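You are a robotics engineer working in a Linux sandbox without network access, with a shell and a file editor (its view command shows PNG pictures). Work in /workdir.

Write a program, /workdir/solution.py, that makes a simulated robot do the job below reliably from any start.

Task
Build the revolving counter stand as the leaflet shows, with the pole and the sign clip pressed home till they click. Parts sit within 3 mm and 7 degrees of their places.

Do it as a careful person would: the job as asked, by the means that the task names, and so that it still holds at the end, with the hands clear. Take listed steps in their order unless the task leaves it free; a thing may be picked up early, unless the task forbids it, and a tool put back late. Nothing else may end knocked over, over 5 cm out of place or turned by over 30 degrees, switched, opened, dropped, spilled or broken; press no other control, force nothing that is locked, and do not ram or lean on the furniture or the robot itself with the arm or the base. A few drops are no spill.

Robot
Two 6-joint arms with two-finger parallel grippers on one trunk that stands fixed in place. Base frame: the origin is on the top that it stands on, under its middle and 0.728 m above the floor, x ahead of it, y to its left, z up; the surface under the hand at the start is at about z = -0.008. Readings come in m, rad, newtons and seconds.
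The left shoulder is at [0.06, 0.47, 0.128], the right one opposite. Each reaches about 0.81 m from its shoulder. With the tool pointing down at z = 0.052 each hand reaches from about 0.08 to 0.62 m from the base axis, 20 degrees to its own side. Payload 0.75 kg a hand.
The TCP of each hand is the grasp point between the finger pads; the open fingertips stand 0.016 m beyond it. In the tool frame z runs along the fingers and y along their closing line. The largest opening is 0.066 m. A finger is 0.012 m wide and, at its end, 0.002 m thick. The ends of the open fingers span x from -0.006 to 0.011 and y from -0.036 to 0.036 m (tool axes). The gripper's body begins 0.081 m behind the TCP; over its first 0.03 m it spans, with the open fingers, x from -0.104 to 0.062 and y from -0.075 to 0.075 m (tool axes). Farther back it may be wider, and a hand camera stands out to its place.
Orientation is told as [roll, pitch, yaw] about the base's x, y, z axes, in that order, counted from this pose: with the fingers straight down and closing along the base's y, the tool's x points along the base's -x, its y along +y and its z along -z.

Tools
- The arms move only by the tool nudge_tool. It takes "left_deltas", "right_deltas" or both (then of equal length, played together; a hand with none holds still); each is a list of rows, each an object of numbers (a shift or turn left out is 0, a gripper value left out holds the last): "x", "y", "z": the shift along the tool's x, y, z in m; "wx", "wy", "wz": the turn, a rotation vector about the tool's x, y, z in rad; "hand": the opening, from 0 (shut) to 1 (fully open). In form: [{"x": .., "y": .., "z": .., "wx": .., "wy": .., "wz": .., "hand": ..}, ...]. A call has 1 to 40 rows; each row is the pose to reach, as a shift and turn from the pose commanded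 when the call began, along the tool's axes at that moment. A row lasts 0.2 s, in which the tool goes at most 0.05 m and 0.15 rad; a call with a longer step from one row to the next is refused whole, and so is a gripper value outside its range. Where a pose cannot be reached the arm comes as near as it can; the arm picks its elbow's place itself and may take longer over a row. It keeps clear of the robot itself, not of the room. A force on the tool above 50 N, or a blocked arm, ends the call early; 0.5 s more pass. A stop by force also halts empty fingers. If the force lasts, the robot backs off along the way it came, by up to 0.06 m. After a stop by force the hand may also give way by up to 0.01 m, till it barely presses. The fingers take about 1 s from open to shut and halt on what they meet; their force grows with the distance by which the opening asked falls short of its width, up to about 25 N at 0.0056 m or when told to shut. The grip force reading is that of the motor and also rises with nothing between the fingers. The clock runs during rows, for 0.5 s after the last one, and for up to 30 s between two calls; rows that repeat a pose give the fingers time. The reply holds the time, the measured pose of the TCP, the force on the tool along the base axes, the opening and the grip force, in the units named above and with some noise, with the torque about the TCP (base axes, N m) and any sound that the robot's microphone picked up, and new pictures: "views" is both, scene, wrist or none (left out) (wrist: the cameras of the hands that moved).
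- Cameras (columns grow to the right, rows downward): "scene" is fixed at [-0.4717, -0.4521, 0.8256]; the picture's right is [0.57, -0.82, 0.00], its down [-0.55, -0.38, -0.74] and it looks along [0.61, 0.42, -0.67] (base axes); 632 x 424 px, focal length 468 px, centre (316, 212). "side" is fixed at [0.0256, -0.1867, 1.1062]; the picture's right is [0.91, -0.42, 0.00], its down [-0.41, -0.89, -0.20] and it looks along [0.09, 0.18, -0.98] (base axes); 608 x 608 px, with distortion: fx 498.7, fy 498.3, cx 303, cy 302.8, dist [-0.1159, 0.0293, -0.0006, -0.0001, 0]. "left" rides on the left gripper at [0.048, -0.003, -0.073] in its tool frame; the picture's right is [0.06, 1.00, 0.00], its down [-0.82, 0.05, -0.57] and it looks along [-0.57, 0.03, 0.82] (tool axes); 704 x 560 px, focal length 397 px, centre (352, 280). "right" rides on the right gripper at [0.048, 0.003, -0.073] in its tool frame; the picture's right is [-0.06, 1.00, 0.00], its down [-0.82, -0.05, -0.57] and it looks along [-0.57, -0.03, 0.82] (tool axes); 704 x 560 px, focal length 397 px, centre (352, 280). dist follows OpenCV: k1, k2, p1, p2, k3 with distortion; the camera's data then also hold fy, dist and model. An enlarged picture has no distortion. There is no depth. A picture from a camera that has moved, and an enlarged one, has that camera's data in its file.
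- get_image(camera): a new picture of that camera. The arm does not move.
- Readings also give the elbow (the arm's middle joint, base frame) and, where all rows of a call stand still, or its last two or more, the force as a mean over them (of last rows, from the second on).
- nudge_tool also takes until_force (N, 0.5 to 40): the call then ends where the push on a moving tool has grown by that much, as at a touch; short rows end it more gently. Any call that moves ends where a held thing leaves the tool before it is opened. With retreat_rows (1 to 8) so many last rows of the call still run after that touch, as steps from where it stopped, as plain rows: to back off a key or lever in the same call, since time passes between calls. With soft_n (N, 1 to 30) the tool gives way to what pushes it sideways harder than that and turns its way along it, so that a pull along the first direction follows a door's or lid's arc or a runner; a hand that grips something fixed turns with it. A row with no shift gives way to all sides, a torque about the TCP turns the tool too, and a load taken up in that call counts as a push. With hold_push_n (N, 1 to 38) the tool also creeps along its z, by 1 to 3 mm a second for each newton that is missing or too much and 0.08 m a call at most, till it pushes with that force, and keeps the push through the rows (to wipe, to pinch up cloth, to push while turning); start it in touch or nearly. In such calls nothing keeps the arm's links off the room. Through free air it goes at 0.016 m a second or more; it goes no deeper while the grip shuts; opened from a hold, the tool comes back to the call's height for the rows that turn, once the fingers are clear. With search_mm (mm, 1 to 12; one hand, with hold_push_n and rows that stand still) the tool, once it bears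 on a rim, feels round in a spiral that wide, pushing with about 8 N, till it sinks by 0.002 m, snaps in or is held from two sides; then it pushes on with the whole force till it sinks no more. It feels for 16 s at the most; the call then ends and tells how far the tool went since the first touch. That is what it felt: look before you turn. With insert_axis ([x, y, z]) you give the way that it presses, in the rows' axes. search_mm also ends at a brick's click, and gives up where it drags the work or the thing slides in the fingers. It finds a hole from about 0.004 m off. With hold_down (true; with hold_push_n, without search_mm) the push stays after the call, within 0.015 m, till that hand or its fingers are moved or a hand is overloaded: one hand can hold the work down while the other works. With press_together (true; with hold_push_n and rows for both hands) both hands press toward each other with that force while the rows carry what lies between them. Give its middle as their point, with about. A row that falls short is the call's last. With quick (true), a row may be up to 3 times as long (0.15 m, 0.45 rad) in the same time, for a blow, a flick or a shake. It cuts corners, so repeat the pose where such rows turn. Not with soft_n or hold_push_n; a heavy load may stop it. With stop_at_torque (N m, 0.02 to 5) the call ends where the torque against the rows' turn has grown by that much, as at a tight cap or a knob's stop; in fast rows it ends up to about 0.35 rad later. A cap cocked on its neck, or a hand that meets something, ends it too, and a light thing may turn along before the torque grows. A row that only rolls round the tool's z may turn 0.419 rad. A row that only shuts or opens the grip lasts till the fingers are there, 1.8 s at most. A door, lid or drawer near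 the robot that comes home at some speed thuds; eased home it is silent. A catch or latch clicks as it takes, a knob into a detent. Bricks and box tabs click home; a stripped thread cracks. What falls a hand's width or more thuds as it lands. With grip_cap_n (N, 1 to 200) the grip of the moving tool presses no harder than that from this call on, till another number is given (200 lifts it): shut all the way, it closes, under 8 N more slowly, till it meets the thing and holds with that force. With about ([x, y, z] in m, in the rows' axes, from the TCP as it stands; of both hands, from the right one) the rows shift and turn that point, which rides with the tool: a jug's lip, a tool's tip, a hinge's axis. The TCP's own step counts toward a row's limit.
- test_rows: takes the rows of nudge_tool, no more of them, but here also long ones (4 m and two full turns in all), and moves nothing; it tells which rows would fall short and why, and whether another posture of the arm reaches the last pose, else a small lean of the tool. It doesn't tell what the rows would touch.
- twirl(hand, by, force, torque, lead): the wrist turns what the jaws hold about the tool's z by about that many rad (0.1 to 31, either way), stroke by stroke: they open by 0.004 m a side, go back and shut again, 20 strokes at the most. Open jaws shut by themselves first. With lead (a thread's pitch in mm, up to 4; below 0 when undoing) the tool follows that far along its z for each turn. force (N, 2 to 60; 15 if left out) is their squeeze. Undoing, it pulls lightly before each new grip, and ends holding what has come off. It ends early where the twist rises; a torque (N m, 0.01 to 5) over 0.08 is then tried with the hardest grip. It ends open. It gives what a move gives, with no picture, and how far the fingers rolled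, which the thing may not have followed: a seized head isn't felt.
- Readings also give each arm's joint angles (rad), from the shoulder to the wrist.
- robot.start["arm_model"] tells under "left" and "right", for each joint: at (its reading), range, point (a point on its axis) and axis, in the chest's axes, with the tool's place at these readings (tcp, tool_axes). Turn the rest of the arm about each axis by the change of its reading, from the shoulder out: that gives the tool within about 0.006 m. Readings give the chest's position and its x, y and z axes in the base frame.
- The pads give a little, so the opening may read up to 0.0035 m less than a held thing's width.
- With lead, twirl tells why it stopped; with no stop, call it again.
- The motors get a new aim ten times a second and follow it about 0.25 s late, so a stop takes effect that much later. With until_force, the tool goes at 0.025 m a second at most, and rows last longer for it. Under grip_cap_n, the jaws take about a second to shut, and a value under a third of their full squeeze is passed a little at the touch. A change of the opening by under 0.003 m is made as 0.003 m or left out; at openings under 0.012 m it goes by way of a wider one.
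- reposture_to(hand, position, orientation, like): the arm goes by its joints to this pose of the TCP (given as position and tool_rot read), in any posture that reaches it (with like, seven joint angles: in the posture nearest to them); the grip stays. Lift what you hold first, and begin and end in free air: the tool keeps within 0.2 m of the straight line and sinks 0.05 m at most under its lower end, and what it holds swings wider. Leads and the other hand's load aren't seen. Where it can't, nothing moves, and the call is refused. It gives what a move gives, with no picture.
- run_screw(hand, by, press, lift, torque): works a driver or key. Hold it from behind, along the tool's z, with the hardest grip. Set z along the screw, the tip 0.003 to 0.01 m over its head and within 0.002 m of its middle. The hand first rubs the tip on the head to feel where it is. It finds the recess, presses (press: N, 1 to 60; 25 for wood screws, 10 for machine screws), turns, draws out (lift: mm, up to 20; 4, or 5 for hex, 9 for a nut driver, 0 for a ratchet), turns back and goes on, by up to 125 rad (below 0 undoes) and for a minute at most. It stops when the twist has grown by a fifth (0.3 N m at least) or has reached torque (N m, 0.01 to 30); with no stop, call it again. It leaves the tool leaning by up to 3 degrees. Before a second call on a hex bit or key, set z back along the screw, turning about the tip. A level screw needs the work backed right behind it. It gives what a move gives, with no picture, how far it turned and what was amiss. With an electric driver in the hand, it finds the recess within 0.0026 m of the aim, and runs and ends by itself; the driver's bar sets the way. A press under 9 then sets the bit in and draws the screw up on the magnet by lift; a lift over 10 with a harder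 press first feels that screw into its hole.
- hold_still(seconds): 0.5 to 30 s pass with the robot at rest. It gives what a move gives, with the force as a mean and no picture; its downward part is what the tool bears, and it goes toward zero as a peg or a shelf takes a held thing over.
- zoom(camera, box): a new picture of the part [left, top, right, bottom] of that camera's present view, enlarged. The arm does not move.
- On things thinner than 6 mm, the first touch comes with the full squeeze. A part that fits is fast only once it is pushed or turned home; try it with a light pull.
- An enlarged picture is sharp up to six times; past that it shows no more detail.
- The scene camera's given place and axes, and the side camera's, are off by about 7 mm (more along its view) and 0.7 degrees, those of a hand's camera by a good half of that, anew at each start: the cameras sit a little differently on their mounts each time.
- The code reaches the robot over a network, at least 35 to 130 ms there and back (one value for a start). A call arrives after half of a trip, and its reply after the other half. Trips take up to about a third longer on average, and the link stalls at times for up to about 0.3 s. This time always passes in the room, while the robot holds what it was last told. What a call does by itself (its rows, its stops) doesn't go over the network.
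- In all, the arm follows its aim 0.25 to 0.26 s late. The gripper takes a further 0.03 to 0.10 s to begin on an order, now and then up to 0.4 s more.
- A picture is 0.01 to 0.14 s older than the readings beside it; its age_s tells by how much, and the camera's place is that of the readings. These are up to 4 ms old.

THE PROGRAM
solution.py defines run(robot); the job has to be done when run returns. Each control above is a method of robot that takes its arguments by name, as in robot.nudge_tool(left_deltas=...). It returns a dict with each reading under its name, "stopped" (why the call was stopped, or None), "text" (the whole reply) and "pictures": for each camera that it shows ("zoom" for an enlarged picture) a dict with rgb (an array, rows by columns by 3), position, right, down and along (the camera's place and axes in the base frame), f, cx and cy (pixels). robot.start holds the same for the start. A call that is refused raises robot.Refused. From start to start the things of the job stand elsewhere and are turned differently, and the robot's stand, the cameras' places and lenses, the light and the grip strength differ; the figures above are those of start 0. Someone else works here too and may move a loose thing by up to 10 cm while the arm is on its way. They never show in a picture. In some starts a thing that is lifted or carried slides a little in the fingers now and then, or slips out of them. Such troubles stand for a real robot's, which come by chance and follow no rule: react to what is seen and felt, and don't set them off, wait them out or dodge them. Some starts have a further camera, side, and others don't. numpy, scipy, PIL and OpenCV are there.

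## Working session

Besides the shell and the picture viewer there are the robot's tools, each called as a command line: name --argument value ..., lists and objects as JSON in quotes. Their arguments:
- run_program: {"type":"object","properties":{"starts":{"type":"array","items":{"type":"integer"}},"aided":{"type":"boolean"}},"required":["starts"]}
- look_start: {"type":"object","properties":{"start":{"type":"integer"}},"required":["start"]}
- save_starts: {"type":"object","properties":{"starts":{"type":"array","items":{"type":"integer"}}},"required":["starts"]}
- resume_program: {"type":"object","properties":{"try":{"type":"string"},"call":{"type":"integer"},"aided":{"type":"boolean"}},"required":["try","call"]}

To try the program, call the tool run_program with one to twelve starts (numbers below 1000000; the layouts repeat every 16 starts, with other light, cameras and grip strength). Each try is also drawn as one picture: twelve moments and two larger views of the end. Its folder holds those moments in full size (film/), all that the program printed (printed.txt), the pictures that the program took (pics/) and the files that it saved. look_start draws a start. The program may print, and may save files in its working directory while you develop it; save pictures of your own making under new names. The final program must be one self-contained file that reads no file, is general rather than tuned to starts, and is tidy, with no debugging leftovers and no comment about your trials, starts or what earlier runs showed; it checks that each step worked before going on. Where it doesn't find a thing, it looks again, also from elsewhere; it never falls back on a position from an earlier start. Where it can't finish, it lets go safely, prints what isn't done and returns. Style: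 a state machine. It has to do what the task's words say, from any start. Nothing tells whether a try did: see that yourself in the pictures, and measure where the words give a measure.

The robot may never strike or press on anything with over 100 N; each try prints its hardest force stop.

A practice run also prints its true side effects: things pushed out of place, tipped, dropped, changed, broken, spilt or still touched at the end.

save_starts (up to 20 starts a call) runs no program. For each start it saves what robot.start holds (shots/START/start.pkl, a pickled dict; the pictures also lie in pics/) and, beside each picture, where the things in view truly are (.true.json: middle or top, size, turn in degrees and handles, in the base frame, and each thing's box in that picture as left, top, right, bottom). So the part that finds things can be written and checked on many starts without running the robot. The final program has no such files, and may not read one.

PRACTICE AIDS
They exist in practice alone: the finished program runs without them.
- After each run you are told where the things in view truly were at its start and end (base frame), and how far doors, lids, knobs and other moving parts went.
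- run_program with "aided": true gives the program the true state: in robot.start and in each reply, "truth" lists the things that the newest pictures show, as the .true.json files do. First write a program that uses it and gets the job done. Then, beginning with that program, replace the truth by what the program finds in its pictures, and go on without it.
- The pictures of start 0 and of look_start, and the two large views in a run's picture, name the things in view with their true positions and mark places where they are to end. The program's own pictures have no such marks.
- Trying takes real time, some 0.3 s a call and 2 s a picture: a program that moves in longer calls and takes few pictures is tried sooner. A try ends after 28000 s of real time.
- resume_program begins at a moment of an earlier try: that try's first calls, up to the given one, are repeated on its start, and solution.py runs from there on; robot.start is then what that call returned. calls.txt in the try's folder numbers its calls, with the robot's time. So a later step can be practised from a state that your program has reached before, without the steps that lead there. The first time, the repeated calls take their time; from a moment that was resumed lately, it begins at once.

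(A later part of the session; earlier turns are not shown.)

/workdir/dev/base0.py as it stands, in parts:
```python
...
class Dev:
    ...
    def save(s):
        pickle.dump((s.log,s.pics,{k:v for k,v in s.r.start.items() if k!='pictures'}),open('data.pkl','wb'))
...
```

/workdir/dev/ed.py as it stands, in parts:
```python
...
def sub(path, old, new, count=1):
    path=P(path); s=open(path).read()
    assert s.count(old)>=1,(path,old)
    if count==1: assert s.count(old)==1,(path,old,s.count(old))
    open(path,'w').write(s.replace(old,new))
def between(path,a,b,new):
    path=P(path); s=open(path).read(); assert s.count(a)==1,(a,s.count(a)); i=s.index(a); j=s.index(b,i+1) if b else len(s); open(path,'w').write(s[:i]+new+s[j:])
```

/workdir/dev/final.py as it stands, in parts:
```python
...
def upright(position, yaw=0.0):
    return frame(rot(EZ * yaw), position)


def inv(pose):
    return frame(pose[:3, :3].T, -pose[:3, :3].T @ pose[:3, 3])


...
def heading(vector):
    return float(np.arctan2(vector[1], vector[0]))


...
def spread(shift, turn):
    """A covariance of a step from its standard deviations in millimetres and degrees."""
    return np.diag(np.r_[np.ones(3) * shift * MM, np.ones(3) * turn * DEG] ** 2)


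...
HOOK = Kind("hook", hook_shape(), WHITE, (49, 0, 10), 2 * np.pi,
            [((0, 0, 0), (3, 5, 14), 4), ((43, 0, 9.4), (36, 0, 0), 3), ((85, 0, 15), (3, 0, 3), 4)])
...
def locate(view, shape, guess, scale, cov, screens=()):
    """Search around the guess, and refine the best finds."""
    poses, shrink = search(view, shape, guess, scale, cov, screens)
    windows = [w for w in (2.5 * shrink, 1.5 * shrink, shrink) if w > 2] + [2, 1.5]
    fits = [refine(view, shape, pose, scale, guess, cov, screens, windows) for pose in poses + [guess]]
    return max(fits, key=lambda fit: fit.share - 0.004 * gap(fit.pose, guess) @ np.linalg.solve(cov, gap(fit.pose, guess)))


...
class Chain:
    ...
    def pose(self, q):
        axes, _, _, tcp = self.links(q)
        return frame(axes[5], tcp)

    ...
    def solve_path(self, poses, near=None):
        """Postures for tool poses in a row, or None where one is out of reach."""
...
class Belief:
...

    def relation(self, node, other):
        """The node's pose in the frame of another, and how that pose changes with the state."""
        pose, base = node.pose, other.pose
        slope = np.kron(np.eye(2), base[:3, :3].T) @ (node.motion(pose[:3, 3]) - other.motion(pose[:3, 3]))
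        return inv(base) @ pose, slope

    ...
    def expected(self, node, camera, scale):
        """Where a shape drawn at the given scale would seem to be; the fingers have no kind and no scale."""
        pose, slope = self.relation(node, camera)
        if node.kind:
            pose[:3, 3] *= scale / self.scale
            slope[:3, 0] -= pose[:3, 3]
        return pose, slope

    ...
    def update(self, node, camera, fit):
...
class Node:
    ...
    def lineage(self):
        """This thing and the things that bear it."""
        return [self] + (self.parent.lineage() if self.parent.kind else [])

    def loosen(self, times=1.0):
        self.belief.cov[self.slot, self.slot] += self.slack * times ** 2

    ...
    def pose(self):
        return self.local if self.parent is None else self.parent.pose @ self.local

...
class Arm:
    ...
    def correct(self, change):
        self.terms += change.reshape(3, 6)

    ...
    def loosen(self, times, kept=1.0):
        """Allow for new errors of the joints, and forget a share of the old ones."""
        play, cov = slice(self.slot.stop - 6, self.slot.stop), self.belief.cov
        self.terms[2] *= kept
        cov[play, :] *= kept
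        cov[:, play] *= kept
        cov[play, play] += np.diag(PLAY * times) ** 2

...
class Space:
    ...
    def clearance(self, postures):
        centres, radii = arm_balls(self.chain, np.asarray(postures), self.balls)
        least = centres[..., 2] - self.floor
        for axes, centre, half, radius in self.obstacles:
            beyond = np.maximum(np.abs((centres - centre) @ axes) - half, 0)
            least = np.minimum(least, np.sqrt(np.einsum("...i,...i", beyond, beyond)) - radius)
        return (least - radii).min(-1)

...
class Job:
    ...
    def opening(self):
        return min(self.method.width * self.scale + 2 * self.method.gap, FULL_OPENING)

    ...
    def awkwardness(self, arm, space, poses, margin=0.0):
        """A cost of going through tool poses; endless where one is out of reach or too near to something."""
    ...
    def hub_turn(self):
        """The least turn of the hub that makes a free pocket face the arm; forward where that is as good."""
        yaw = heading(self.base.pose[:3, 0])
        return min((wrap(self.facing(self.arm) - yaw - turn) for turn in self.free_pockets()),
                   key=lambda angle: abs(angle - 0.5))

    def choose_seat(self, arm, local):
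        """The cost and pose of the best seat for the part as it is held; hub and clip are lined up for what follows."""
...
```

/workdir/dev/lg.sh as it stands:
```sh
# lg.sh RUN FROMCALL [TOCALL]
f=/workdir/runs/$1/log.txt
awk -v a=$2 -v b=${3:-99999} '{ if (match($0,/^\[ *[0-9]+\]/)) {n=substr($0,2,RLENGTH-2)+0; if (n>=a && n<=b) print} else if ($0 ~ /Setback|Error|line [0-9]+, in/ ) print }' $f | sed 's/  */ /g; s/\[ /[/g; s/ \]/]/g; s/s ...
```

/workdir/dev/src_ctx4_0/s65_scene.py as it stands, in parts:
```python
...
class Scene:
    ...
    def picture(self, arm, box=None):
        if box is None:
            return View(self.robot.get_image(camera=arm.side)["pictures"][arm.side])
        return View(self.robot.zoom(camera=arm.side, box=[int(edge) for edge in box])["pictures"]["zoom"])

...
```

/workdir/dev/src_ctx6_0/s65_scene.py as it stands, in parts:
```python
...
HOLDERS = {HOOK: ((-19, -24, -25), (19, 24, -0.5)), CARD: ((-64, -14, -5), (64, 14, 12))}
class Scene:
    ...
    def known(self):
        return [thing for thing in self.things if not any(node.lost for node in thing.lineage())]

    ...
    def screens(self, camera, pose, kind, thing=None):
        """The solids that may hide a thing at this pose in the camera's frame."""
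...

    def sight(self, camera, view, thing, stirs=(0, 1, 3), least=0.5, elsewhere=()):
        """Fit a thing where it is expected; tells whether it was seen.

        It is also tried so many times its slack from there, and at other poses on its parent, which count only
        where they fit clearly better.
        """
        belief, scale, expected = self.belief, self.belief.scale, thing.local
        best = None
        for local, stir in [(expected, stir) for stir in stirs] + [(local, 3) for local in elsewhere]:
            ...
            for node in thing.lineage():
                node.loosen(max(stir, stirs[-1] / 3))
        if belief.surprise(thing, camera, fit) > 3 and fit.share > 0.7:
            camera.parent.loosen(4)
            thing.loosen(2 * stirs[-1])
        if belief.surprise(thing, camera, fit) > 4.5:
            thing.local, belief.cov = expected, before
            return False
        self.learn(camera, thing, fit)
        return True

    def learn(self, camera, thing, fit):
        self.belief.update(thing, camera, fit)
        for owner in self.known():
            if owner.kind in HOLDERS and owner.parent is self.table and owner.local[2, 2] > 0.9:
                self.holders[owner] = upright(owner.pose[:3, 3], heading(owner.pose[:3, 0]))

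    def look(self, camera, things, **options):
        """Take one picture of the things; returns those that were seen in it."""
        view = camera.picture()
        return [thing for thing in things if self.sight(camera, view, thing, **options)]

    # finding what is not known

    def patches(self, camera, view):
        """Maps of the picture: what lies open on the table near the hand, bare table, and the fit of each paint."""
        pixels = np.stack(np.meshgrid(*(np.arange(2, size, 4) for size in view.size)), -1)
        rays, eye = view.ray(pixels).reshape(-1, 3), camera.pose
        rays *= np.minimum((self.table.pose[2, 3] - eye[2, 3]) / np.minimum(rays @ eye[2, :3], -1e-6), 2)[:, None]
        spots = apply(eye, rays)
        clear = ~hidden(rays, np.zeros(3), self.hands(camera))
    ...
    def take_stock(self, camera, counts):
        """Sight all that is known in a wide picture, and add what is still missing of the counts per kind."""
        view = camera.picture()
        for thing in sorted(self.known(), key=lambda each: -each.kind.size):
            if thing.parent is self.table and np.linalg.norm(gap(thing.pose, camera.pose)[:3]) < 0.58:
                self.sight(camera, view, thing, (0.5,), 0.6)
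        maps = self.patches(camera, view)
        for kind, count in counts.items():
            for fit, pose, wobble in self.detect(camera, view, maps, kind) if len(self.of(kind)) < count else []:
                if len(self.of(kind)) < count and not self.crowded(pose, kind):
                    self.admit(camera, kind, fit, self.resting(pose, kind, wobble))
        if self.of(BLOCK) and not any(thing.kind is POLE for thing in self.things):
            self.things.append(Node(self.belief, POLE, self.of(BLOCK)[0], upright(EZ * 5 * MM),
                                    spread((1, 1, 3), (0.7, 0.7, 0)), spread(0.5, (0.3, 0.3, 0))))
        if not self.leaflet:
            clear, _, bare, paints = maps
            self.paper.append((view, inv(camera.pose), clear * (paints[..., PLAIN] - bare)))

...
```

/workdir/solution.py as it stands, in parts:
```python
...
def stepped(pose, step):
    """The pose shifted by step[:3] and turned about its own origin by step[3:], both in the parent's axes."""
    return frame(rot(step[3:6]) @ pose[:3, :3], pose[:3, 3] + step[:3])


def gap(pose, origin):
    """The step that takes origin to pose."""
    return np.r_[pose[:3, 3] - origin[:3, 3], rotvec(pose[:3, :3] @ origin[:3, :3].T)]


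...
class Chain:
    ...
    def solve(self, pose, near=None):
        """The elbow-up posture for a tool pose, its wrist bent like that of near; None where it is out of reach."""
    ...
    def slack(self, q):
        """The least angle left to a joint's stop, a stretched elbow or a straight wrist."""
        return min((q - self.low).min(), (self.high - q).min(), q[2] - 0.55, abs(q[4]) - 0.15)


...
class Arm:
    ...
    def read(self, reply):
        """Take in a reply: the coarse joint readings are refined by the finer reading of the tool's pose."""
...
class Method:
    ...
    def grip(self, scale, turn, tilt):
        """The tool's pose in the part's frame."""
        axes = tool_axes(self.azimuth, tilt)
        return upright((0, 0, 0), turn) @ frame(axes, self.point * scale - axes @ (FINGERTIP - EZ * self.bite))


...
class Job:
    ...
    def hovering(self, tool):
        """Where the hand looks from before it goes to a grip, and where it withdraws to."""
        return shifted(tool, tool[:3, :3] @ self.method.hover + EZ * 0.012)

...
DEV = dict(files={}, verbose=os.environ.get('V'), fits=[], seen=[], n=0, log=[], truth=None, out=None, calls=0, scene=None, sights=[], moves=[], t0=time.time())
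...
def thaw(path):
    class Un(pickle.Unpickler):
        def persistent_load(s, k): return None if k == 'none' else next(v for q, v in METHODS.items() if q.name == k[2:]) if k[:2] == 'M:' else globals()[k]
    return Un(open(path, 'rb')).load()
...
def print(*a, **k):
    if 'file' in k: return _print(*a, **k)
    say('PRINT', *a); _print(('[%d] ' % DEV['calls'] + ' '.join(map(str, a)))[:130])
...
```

View /workdir/dev/m.png

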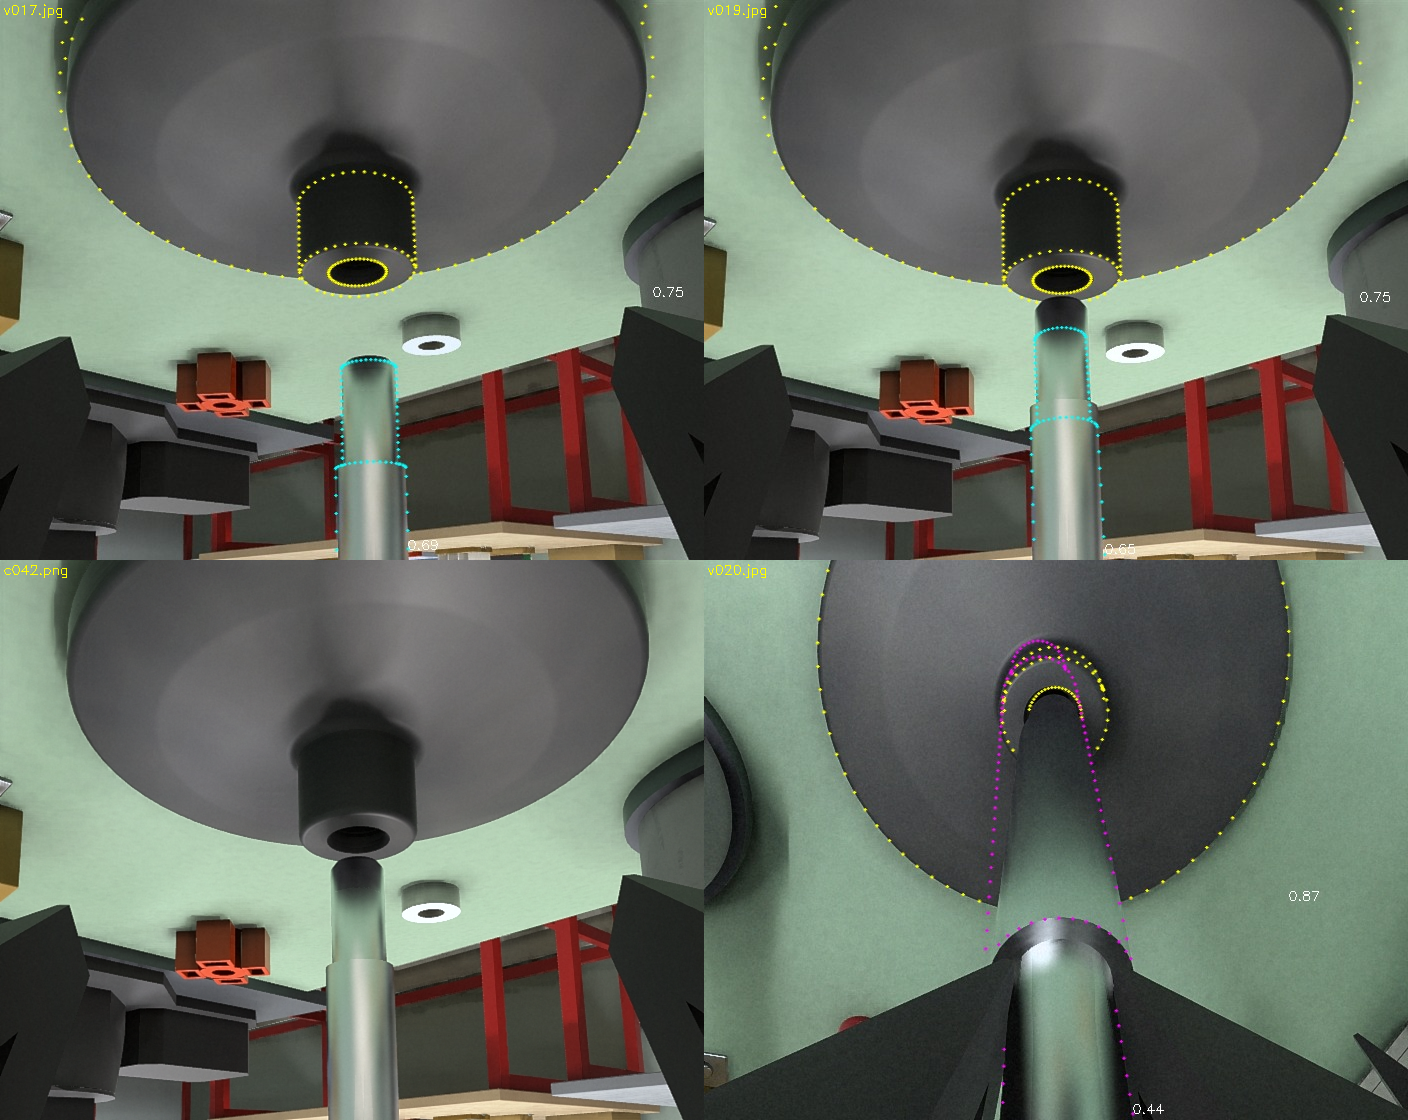

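```bash
cd /workdir/dev; bash lg.sh 022_start3 30 42 | grep -v shares; bash lg.sh 022_start3 107 111;  bash lg.sh 022_start3 264 284 | grep -v shares; grep SHORT ../runs/022_start1/log.txt | cut -c1-260
```

```text
[30] v014 l pole's block 0.95 n 152 sur 1.1 moved [-0.2 0.5 0.3] [0. -0.1 -0.1] off [-7.4 2.7 -0.4] s 0.9911
[30] v014 l pole 0.52 n 182 sur 0.8 moved [0.2 0.3 -0.4] [-0. -0. 0.] off [-7.2 3. 0.2] s 0.9910
[31] glide miss [1.2 1.2 0.2] [0.1 -0.1 0.1] F [-8.5 9. -5.]
[32] settle 1 from [1.2 1.2 0.2] to [0.2 0.2 0.2] [0.1 -0. 0.1]
[33] fingers 0.0 -> 12.9
[33] == lift pole
[34] glide miss [1.1 -0.9 2.1] [-0.5 -0.5 0.1] F [2.4 0.1 -10.4]
[35] v015 l pole 0.79 n 165 sur 1.5 moved [-2.9 0.1 0.1] [-0. -0.9 0.] off [-6.9 2.7 0.1] s 0.9910
[35] == carry pole
[37] v016 l pole 0.67 n 166 sur 0.5 moved [-0.1 0.1 0.] [-0. -0.1 0.] off [-3.1 3.2 0.8] s 0.9910
[40] v017 r foot 0.74 n 167 sur 2.0 moved [5.7 -1.7 -6.9] [0.1 -1.1 0.1] off [4.9 -5.5 -0.1] s 0.9920
[40] v018 l foot 0.87 n 109 sur 2.0 moved [9.2 -6.6 -3.9] [0.5 -0.8 -0.] off [-2. 6.1 -0.] s 0.9920
[40] v017 r pole 0.59 n 72 sur 2.7 moved [5.9 4.7 -3.4] [-0.5 0.5 0.2] off [-0.9 0.5 -4.4] s 0.9915
[40] v018 l pole 0.62 n 113 sur 0.5 moved [0.3 -0. -0.] [0. 0.1 0.] off [-0.9 0.4 -4.4] s 0.9915
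[41] glide miss [-0.5 0.3 0.6] [-0. -0.2 -0.2] F [2.9 -16.5 7.4]
[41] == enter pole
[107] v036 l hub 0.86 n 183 sur 1.2 moved [0.4 0.2 0.2] [0. 0. 0.] off [-3.3 0.2 1.3] s 0.9945
[108] SHORT ["left hand out of reach, approached as far as the arm can: row 3 (row 3: the arm would meet the robot's body; short by 0.008 m and 0.0 ra
[109] PRINT Setback: the left arm was short of its aim
[109] == recover hub
[110] fingers 37.3 -> 37.3
[111] glide miss [-1.2 -0.1 0.9] [-0.2 -0.1 -0.2] F [0. -2.8 -13.3]
[111] == approach hub
[264] v080 l pole 0.81 n 76 sur 0.6 moved [-0.3 -0.1 -0.] [0. 0. -0.] off [-4.7 0. 2.1] s 0.9915
[264] v080 l hub 0.89 n 174 sur 1.7 moved [-0.4 -0.2 0.1] [0.3 0. 0.1] off [-4.2 -0.2 1.5] s 0.9915
[264] v081 r pole 0.89 n 44 sur 0.6 moved [-0.5 0.2 -0.2] [-0. -0.1 -0.] off [-4.6 -0.2 2.2] s 0.9915
[264] v081 r hub 0.82 n 130 sur 1.0 moved [-0.3 0.1 0.2] [0.1 0.1 0.] off [-4.3 0.1 1.6] s 0.9915
[264] v080 l hook 0.86 n 114 sur 1.0 moved [-0.4 -0.1 0.] [-0. 0. -0.1] off [-3.7 -0.2 2.1] s 0.9914
[264] v081 r hook 0.79 n 74 sur 1.2 moved [-0.1 0.1 0.1] [-0.1 0.2 0.1] off [-3.7 -0. 2.4] s 0.9914
[272] settle 8 from [3. 1.6 -7.7] to [-0.3 1.6 0.1] [1.1 0.1 0.3]
[273] nudge to [0.8 1.1 -2.7] [1. -0.3 0.6] h 19.3 F [0. 10. 4.]
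[274] nudge to [0.1 1.3 -3.8] [1.2 0.3 -0.5] h 19.1 F [-2. -16. -9.]
[275] nudge 2.5 to [0.2 1.7 4.1] [1.9 0.1 -0.1] h 11.0 F [0. 8. 9.]
[276] nudge to [0.3 0.5 1.2] [2. -0.2 0.3] h 6.1 F [2. 20. 9.]
[276] == lower hook
[277] nudge to [0.1 0.2 -1.3] [2.1 0.2 -0.4] h 3.5 F [3. 27. 8.]
[278] nudge to [0.4 0.2 -3.7] [2.1 -0.1 -0.] h 3.4 F [1. 6. -3.]
[279] nudge 2.5 to [0.1 0.5 -1.2] [2.4 0.2 -0.7] h 0.9 F [3. 22. 8.]
[280] v082 r hook 0.79 n 57 sur 1.0 moved [0.1 0. -0.1] [0. 0.1 -0.] off [-4. 0.5 2.5] s 0.9914
[280] == release hook
[282] fingers 31.8 -> 32.0
[282] PRINT Setback: a pose is out of the right arm's reach
[282] == recover hook
[283] fingers 32.0 -> 32.0
[283] PRINT Setback: a pose is out of the right arm's reach
[283] == recover hook
[284] fingers 32.0 -> 32.0
[284] PRINT Setback: a pose is out of the right arm's reach
[284] == recover hook
[160] SHORT ['left hand out of reach, approached as far as the arm can: row 8 (row 8: joint 5 at its end (1 is at the shoulder); short by 0.016 m and 0.087 rad)']
[162] SHORT ['left hand out of reach, approached as far as the arm can: row 2 (row 2: joint 5 at its end (1 is at the shoulder); short by 0.009 m and 0.035 rad)']
[166] SHORT ['left hand out of reach, approached as far as the arm can: row 6 (row 6: joint 5 at its end (1 is at the shoulder); short by 0.018 m and 0.035 rad)']
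[175] SHORT ['right hand out of reach, approached as far as the arm can: row 8 (row 8: joint 5 at its end (1 is at the shoulder); short by 0.021 m and 0.105 rad)']
[177] SHORT ['right hand out of reach, approached as far as the arm can: row 2 (row 2: joint 5 at its end (1 is at the shoulder); short by 0.008 m and 0.035 rad)']
[181] SHORT ['right hand out of reach, approached as far as the arm can: row 6 (row 6: joint 5 at its end (1 is at the shoulder); short by 0.01 m and 0.017 rad)']
[212] SHORT ['left hand out of reach, approached as far as the arm can: row 8 (row 8: joint 5 at its end (1 is at the shoulder); short by 0.021 m and 0.105 rad)']
[214] SHORT ['left hand out of reach, approached as far as the arm can: row 3 (row 3: joint 5 at its end (1 is at the shoulder); short by 0.026 m and 0.122 rad)']
```

```bash
cd /workdir/dev; cat > th.py <<'E'
import sys,os
src=open('/workdir/solution.py').read()
exec(compile(src,'solution.py','exec'))
DEV['out']=open('/dev/null','w')
E
cat > t2.py <<'E'
exec(open('th.py').read())
job=thaw('/workdir/runs/022_start3/job282.pkl'); arm=job.arm
print(arm.posture, arm.motors, arm.chain.low, arm.chain.high)
goal=job.hovering(arm.pose)
for k in range(6):
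    q=arm.chain.solve(stepped(arm.pose,gap(goal,arm.pose)*k/5),arm.posture); print(q, arm.chain.slack(q))
print(np.degrees(np.arccos(-job.grip[2,2])), arm.terms)
E
python3 t2.py
```

```text
[0] [ 1.4888  0.6105  0.6618 -0.0662  1.4494  0.1632] [ 1.4821  0.6126  0.6666 -0.0697  1.4518  0.1082] [-3.0543 -1.8151  0.0349 -
[0] [ 1.4888  0.6105  0.6618 -0.0662  1.4494  0.1632] 0.11183935667543532
[0] [ 1.49    0.6091  0.6271 -0.0664  1.4855  0.1619] 0.07708088535500801
[0] [ 1.4912  0.6111  0.5859 -0.0667  1.5247  0.1604] 0.035868837694720046
[0] [ 1.4924  0.6176  0.5359 -0.0672  1.5682  0.1586] -0.01406884847816714
[0] [ 1.4936  0.6308  0.4727 -0.0677  1.6181  0.1563] -0.07733057554368039
[0] [ 1.4949  0.6572  0.3832 -0.0686  1.6812  0.1531] -0.16684219620763663
[0] 32.0 [[ 0.0069  0.0038 -0.0049  0.0034 -0.0006  0.0549]
 [ 0.     -0.0006  0.     -0.0017 -0.0077  0.    ]
 [-0.0002 -0.0004  
```

```bash
cd /workdir/dev; ls ../runs/022_start3/*.pkl | tr '\n' ' '; cat > t2.py <<'E'
exec(open('th.py').read())
print=_print
import glob
for f in sorted(glob.glob('/workdir/runs/022_start3/job*.pkl')):
    job=thaw(f); arm=job.arm
    if job.part.kind is not HOOK or arm.held or f[-7:-4]>'270': continue
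    print(f[-10:], np.degrees(job.hub_turn()).round(), [(round(np.degrees(t)), round(job.choose_seat(arm, inv(job.method.grip(job.scale,0,t)))[0],1)) for t in job.method.tilts])
    space=job.scene.space(arm, job.opening(), job.part.lineage(), 0.015)
    print('   pick',[round(job.awkwardness(arm,space,[job.hovering(job.part.pose@job.method.grip(job.scale,0,t)),job.part.pose@job.method.grip(job.scale,0,t)]),1) for t in job.method.tilts])
    for t in job.method.tilts[:3]:
        tool=job.part.pose@job.method.grip(job.scale,0,t); qs=arm.chain.solve_path([job.hovering(tool),tool]); print('     ',qs[0],qs[1],space.clearance(qs))
E
python3 t2.py
```

```text
../runs/022_start3/job026.pkl ../runs/022_start3/job035.pkl ../runs/022_start3/job066.pkl ../runs/022_start3/job075.pkl ../runs/022_start3/job103.pkl ../runs/022_start3/job109.pkl ../runs/022_start3/job111.pkl ../runs/022_start3/job120.pkl ../runs/022_start3/job149.pkl ../runs/022_start3/job162.pkl ../runs/022_start3/job190.pkl ../runs/022_start3/job196.pkl ../runs/022_start3/job209.pkl ../runs/022_start3/job237.pkl ../runs/022_start3/job243.pkl ../runs/022_start3/job256.pkl ../runs/022_start3/job282.pkl ../runs/022_start3/job283.pkl ../runs/022_start3/job284.pkl ../runs/022_start3/job285.pkl ../runs/022_start3/job286.pkl ../runs/022_start3/job287.pkl ../runs/022_start3/job288.pkl ../runs/022_start3/job289.pkl ../runs/022_start3/job290.pkl ../runs/022_start3/job291.pkl ../runs/022_start3/rec.pkl ../runs/022_start3/sights.pkl job149.pkl -0.0 [(32, np.float64(1.3)), (40, np.float64(0.6)), (48, np.float64(0.6)), (24, inf), (55, np.float64(1.1))]
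   pick [np.float64(2.7), np.float64(2.9), np.float64(3.1), np.float64(2.5), np.float64(3.3)]
      [ 1.2723  0.2543  1.8464  0.594   1.2876 -2.1113] [ 1.3351  0.3295  1.9277  0.6486  1.1304 -2.1638] [0.0426 0.007 ]
      [ 1.2047  0.3176  1.8329  0.6969  1.3608 -2.2189] [ 1.2769  0.3832  1.9142  0.7569  1.2129 -2.2758] [0.0461 0.0071]
      [ 1.1478  0.3911  1.8147  0.7857  1.441  -2.3105] [ 1.2271  0.4459  1.8964  0.8488  1.3035 -2.3696] [0.0443 0.0072]
job190.pkl 90.0 [(32, inf), (40, inf), (48, inf), (24, inf), (55, inf)]
   pick [np.float64(2.8), np.float64(3.1), np.float64(3.3), np.float64(2.6), np.float64(3.5)]
      [ 1.2314  0.1278  2.0326  0.5941  1.2601 -2.1774] [ 1.3022  0.2132  2.1174  0.6616  1.0899 -2.2371] [0.0474 0.0072]
      [ 1.1567  0.1993  2.0187  0.6882  1.3368 -2.2948] [ 1.2371  0.2741  2.1032  0.7615  1.1777 -2.3584] [0.0467 0.0073]
      [ 1.0946  0.2815  2.0001  0.7663  1.4192 -2.3944] [ 1.182   0.3446  2.0847  0.8428  1.2722 -2.4594] [0.0443 0.0074]
job196.pkl 3.0 [(32, np.float64(1.2)), (40, np.float64(0.6)), (48, np.float64(0.6)), (24, inf), (55, np.float64(1.1))]
   pick [np.float64(2.8), np.float64(3.1), np.float64(3.3), np.float64(2.6), np.float64(3.5)]
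      [ 1.2322  0.1268  2.0348  0.5948  1.2584 -2.1775] [ 1.3031  0.2126  2.1193  0.6626  1.0881 -2.2374] [0.0475 0.0072]
      [ 1.1573  0.1983  2.021   0.6889  1.3351 -2.2953] [ 1.2379  0.2735  2.1052  0.7625  1.176  -2.359 ] [0.0467 0.0073]
      [ 1.0951  0.2806  2.0024  0.767   1.4175 -2.3952] [ 1.1826  0.3441  2.0867  0.8438  1.2706 -2.4604] [0.0443 0.0074]
job237.pkl 98.0 [(32, inf), (40, inf), (48, inf), (24, inf), (55, inf)]
   pick [np.float64(3.0), np.float64(3.3), np.float64(3.5), np.float64(2.7), np.float64(3.7)]
      [ 1.187  -0.0049  2.2064  0.5809  1.2421 -2.2336] [ 1.2671  0.0929  2.2968  0.6617  1.0541 -2.3   ] [0.047  0.0065]
      [ 1.1026  0.0766  2.192   0.6657  1.3195 -2.3622] [ 1.1925  0.1628  2.2818  0.7529  1.1445 -2.4324] [0.0463 0.0065]
      [ 1.0336  0.1697  2.1725  0.7326  1.4008 -2.4708] [ 1.1299  0.2433  2.262   0.8232  1.2401 -2.5421] [0.0447 0.0067]
job243.pkl 3.0 [(32, np.float64(1.2)), (40, np.float64(0.6)), (48, np.float64(0.6)), (24, inf), (55, np.float64(1.1))]
   pick [np.float64(3.0), np.float64(3.2), np.float64(3.5), np.float64(2.7), np.float64(3.7)]
      [ 1.187  -0.0055  2.2071  0.5808  1.2417 -2.2336] [ 1.2672  0.0924  2.2975  0.6617  1.0536 -2.3001] [0.047  0.0065]
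      [ 1.1026  0.076   2.1927  0.6656  1.3191 -2.3623] [ 1.1925  0.1623  2.2825  0.753   1.1441 -2.4326] [0.0463 0.0066]
      [ 1.0335  0.1692  2.1732  0.7326  1.4004 -2.471 ] [ 1.1299  0.2428  2.2627  0.8232  1.2397 -2.5423] [0.0447 0.0067]
```

```bash
cd /workdir/runs; tail -qn1 022_*/log.txt; cat 022_start8/log.txt | grep -c share; grep -h "sign card" 022_start8/log.txt | grep share | sed 's/  */ /g' | cut -c1-110 | tail -12
```

```text
[216] real 251 s, cpu 68 s
[349] real 583 s, cpu 112 s
[293] real 421 s, cpu 90 s
[358] real 454 s, cpu 76 s
232
[ 11] v005 r sign card share 0.84 n 163 surprise 2.6 moved [-1.3 -0.1 0.1] [ 0.1 -3.3 2. ] off [-0.7 -5.1 -5.1
[329] v106 r sign card share 0.91 n 145 surprise 2.8 moved [0.4 0.7 0.7] [-1.1 -0.1 0.5] off [-3.7 -0.6 1.4] s
[331] v107 r sign card share 0.89 n 55 surprise 1.9 moved [0.2 0.3 0.9] [-0.3 -0.1 0.2] off [-3.4 -0.3 0.7] s 
[336] v108 r sign card share 0.84 n 83 surprise 1.8 moved [ 1.9 -0.1 -0.7] [0. 0.3 0. ] off [-3. -2.5 -0.3] s 
[338] v109 r sign card share 0.85 n 84 surprise 0.8 moved [ 0.3 0. -0.1] [-0. 0.2 -0.1] off [-6.5 -0.1 -0. ] s
[341] v110 l sign card share 0.75 n 82 surprise 1.7 moved [-0.6 0.1 -1.1] [-0.4 0.4 0.5] off [-6.4 -0.2 1.2] s
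[341] v111 r sign card share 0.89 n 74 surprise 0.7 moved [0.1 0. 0.1] [-0. -0. -0.] off [-6.4 -0.2 1.1] s 1.0
[344] v112 l sign card share 0.70 n 196 surprise 1.6 moved [-0. 0.2 0. ] [ 0.3 0. -0. ] off [-5.9 -0.9 1.4] s 
[344] v113 r sign card share 0.89 n 74 surprise 0.7 moved [0.1 0. 0. ] [-0. -0. -0.] off [-5.9 -0.9 1.4] s 1.0
[351] v114 r sign card share 0.87 n 61 surprise 0.6 moved [ 0.1 0. -0.1] [ 0. 0. -0.1] off [-5.8 -0.1 1.2] s 1
[355] v115 l sign card share 0.63 n 203 surprise 2.0 moved [-0.4 0.1 -0.4] [ 1.8 2.7 -0.8] off [-5.9 0.1 1.1] 
[356] v116 r sign card share 0.85 n 174 surprise 2.3 moved [-0.3 0.4 0. ] [-0.5 -0.2 -0.1] off [-5.9 0.2 1.1] 
```

```bash
cd /workdir/dev; cat ed.py; cat > e7.py <<'E'
from ed import *
# belief snapshots
sub(50,'''    def relation(self, node, other):''','''    def save(self):
        return self.cov.copy(), self.scale, [dict(vars(member)) for member in self.members]

    def restore(self, saved):
        self.cov, self.scale = saved[0].copy(), saved[1]
        for member, fields in zip(self.members, saved[2]):
            vars(member).update(fields)

    def relation(self, node, other):''')
sub(55,'''        self.terms += change.reshape(3, 6)''','''        self.terms = self.terms + change.reshape(3, 6)''')
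sub(55,'''        self.terms[2] *= kept
''','''        self.terms = self.terms * [[1], [1], [kept]]
''')
between(65,'''    def sight(self, camera, view, thing''','''    def learn(self, camera''','''    def absorb(self, camera, view, thing, least):
        """Fit a thing in one picture and learn from a fit that is good enough; returns its merit and if it was."""
        belief = self.belief
        guess, slope = belief.expected(thing, camera, belief.scale)
        fit = locate(view, thing.kind.shape, guess, belief.scale, slope @ belief.cov @ slope.T + spread(0.3, 0.2),
                     self.screens(camera, guess, thing.kind, thing))
        if fit.count < 20:
            return None, False
        surprise = belief.surprise(thing, camera, fit)
        good = fit.share > least and surprise < 4.5
        if good:
            belief.update(thing, camera, fit)
        return fit.share - min(0.025 * max(surprise - 2, 0) ** 2, 0.3), good

    def sight(self, views, thing, stirs=(0, 1, 3), least=0.5, elsewhere=()):
        """Fit a thing in pictures of one moment, given with their cameras; tells whether it was seen.

        It is also tried as stirred by so many times its slack, and at other poses on its parent. These count only
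        where they fit clearly better, taking all the pictures together.
        """
        belief, start, best = self.belief, self.belief.save(), None
        for local, stir in [(None, stir) for stir in stirs] + [(local, 3) for local in elsewhere]:
            belief.restore(start)
            if local is not None:
                thing.local = local
                thing.loosen(stir)
            else:
                for node in thing.lineage():
                    node.loosen(stir)
                for camera, _ in views if thing.parent not in self.arms else ():
                    camera.parent.loosen(1.5 * stir)
            merits, goods = zip(*(self.absorb(camera, view, thing, least) for camera, view in views))
            merit = np.mean([least if each is None else each for each in merits])
            merit -= 0.02 * min(stir, 4) + 0.06 * (local is not None)
            if any(goods) and merit > (best[0] + 0.015 if best else least - 0.1 * len(views) + 0.1):
                best = merit, belief.save()
                if min(each for each in merits if each is not None) > 0.76:
                    break
        belief.restore(best[1] if best else start)
        self.note_holders()
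        return bool(best)

''')
between(65,'''    def learn(self, camera''','''    # finding what is not known''','''    def note_holders(self):
        for owner in self.known():
            if owner.kind in HOLDERS and owner.parent is self.table and owner.local[2, 2] > 0.9:
                self.holders[owner] = upright(owner.pose[:3, 3], heading(owner.pose[:3, 0]))

    def look(self, camera, things, **options):
        """Take one picture of the things; returns those that were seen in it."""
        views = [(camera, camera.picture())]
        return [thing for thing in things if self.sight(views, thing, **options)]

''')
sub(65,'''            self.learn(camera, thing, fit)
''','''            self.belief.update(thing, camera, fit)
            self.note_holders()
''')
sub(65,'self.sight(camera, view, thing, (0.5,), 0.6)','self.sight([(camera, view)], thing, (0.5,), 0.6)')
E
python3 e7.py; grep -n "sight\|look(" src/s70_job.py | head -50; sed -n '/def absorb/,/finding what/p' src/s65_scene.py | tail -22
```

```text
import os
def P(p):
    import glob
    return glob.glob(f'/workdir/dev/src/s{p}_*.py')[0] if isinstance(p,int) or p=='00' else p
def sub(path, old, new, count=1):
    path=P(path); s=open(path).read()
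    assert s.count(old)>=1,(path,old)
    if count==1: assert s.count(old)==1,(path,old,s.count(old))
    open(path,'w').write(s.replace(old,new))
def between(path,a,b,new):
    path=P(path); s=open(path).read(); assert s.count(a)==1,(a,s.count(a)); i=s.index(a); j=s.index(b,i+1) if b else len(s); open(path,'w').write(s[:i]+new+s[j:])
203:    def sight_part(self, camera, view):
207:            return self.scene.sight(camera, view, part, stirs=(0,), least=0.4)
213:        return self.scene.sight(camera, view, part, elsewhere=poses)
217:        return self.arm.opening > 0.25 * self.method.width and self.sight_part(camera, camera.picture())
223:    def sight_stand(self, camera, view):
228:            self.scene.sight(camera, view, thing, stirs=(0,), least=0.65)
229:        return self.scene.sight(camera, view, self.base)
238:        if not (sum(self.sight_stand(*view) for view in views)
239:                or any(self.scene.look(camera, [base], stirs=(1, 3, 8)) for camera in self.cameras)):
242:        if not sum(self.sight_part(*view) for view in views):
257:        if part not in self.scene.look(self.arm.camera, part.lineage()[::-1]):
334:        scene.look(arm.camera, [hub] + self.hooks())
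343:        if not (scene.sight(arm.camera, view, hub, elsewhere=turns) and scene.sight(arm.camera, view, hook)):
453:            self.sight_stand(camera, view)
454:            seen |= scene.sight(camera, view, part, elsewhere=() if seen else higher)
            merits, goods = zip(*(self.absorb(camera, view, thing, least) for camera, view in views))
            merit = np.mean([least if each is None else each for each in merits])
            merit -= 0.02 * min(stir, 4) + 0.06 * (local is not None)
            if any(goods) and merit > (best[0] + 0.015 if best else least - 0.1 * len(views) + 0.1):
                best = merit, belief.save()
                if min(each for each in merits if each is not None) > 0.76:
                    break
        belief.restore(best[1] if best else start)
        self.note_holders()
        return bool(best)

    def note_holders(self):
        for owner in self.known():
            if owner.kind in HOLDERS and owner.parent is self.table and owner.local[2, 2] > 0.9:
                self.holders[owner] = upright(owner.pose[:3, 3], heading(owner.pose[:3, 0]))

    def look(self, camera, things, **options):
        """Take one picture of the things; returns those that were seen in it."""
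        views = [(camera, camera.picture())]
        return [thing for thing in things if self.sight(views, thing, **options)]

    # finding what is not known
```

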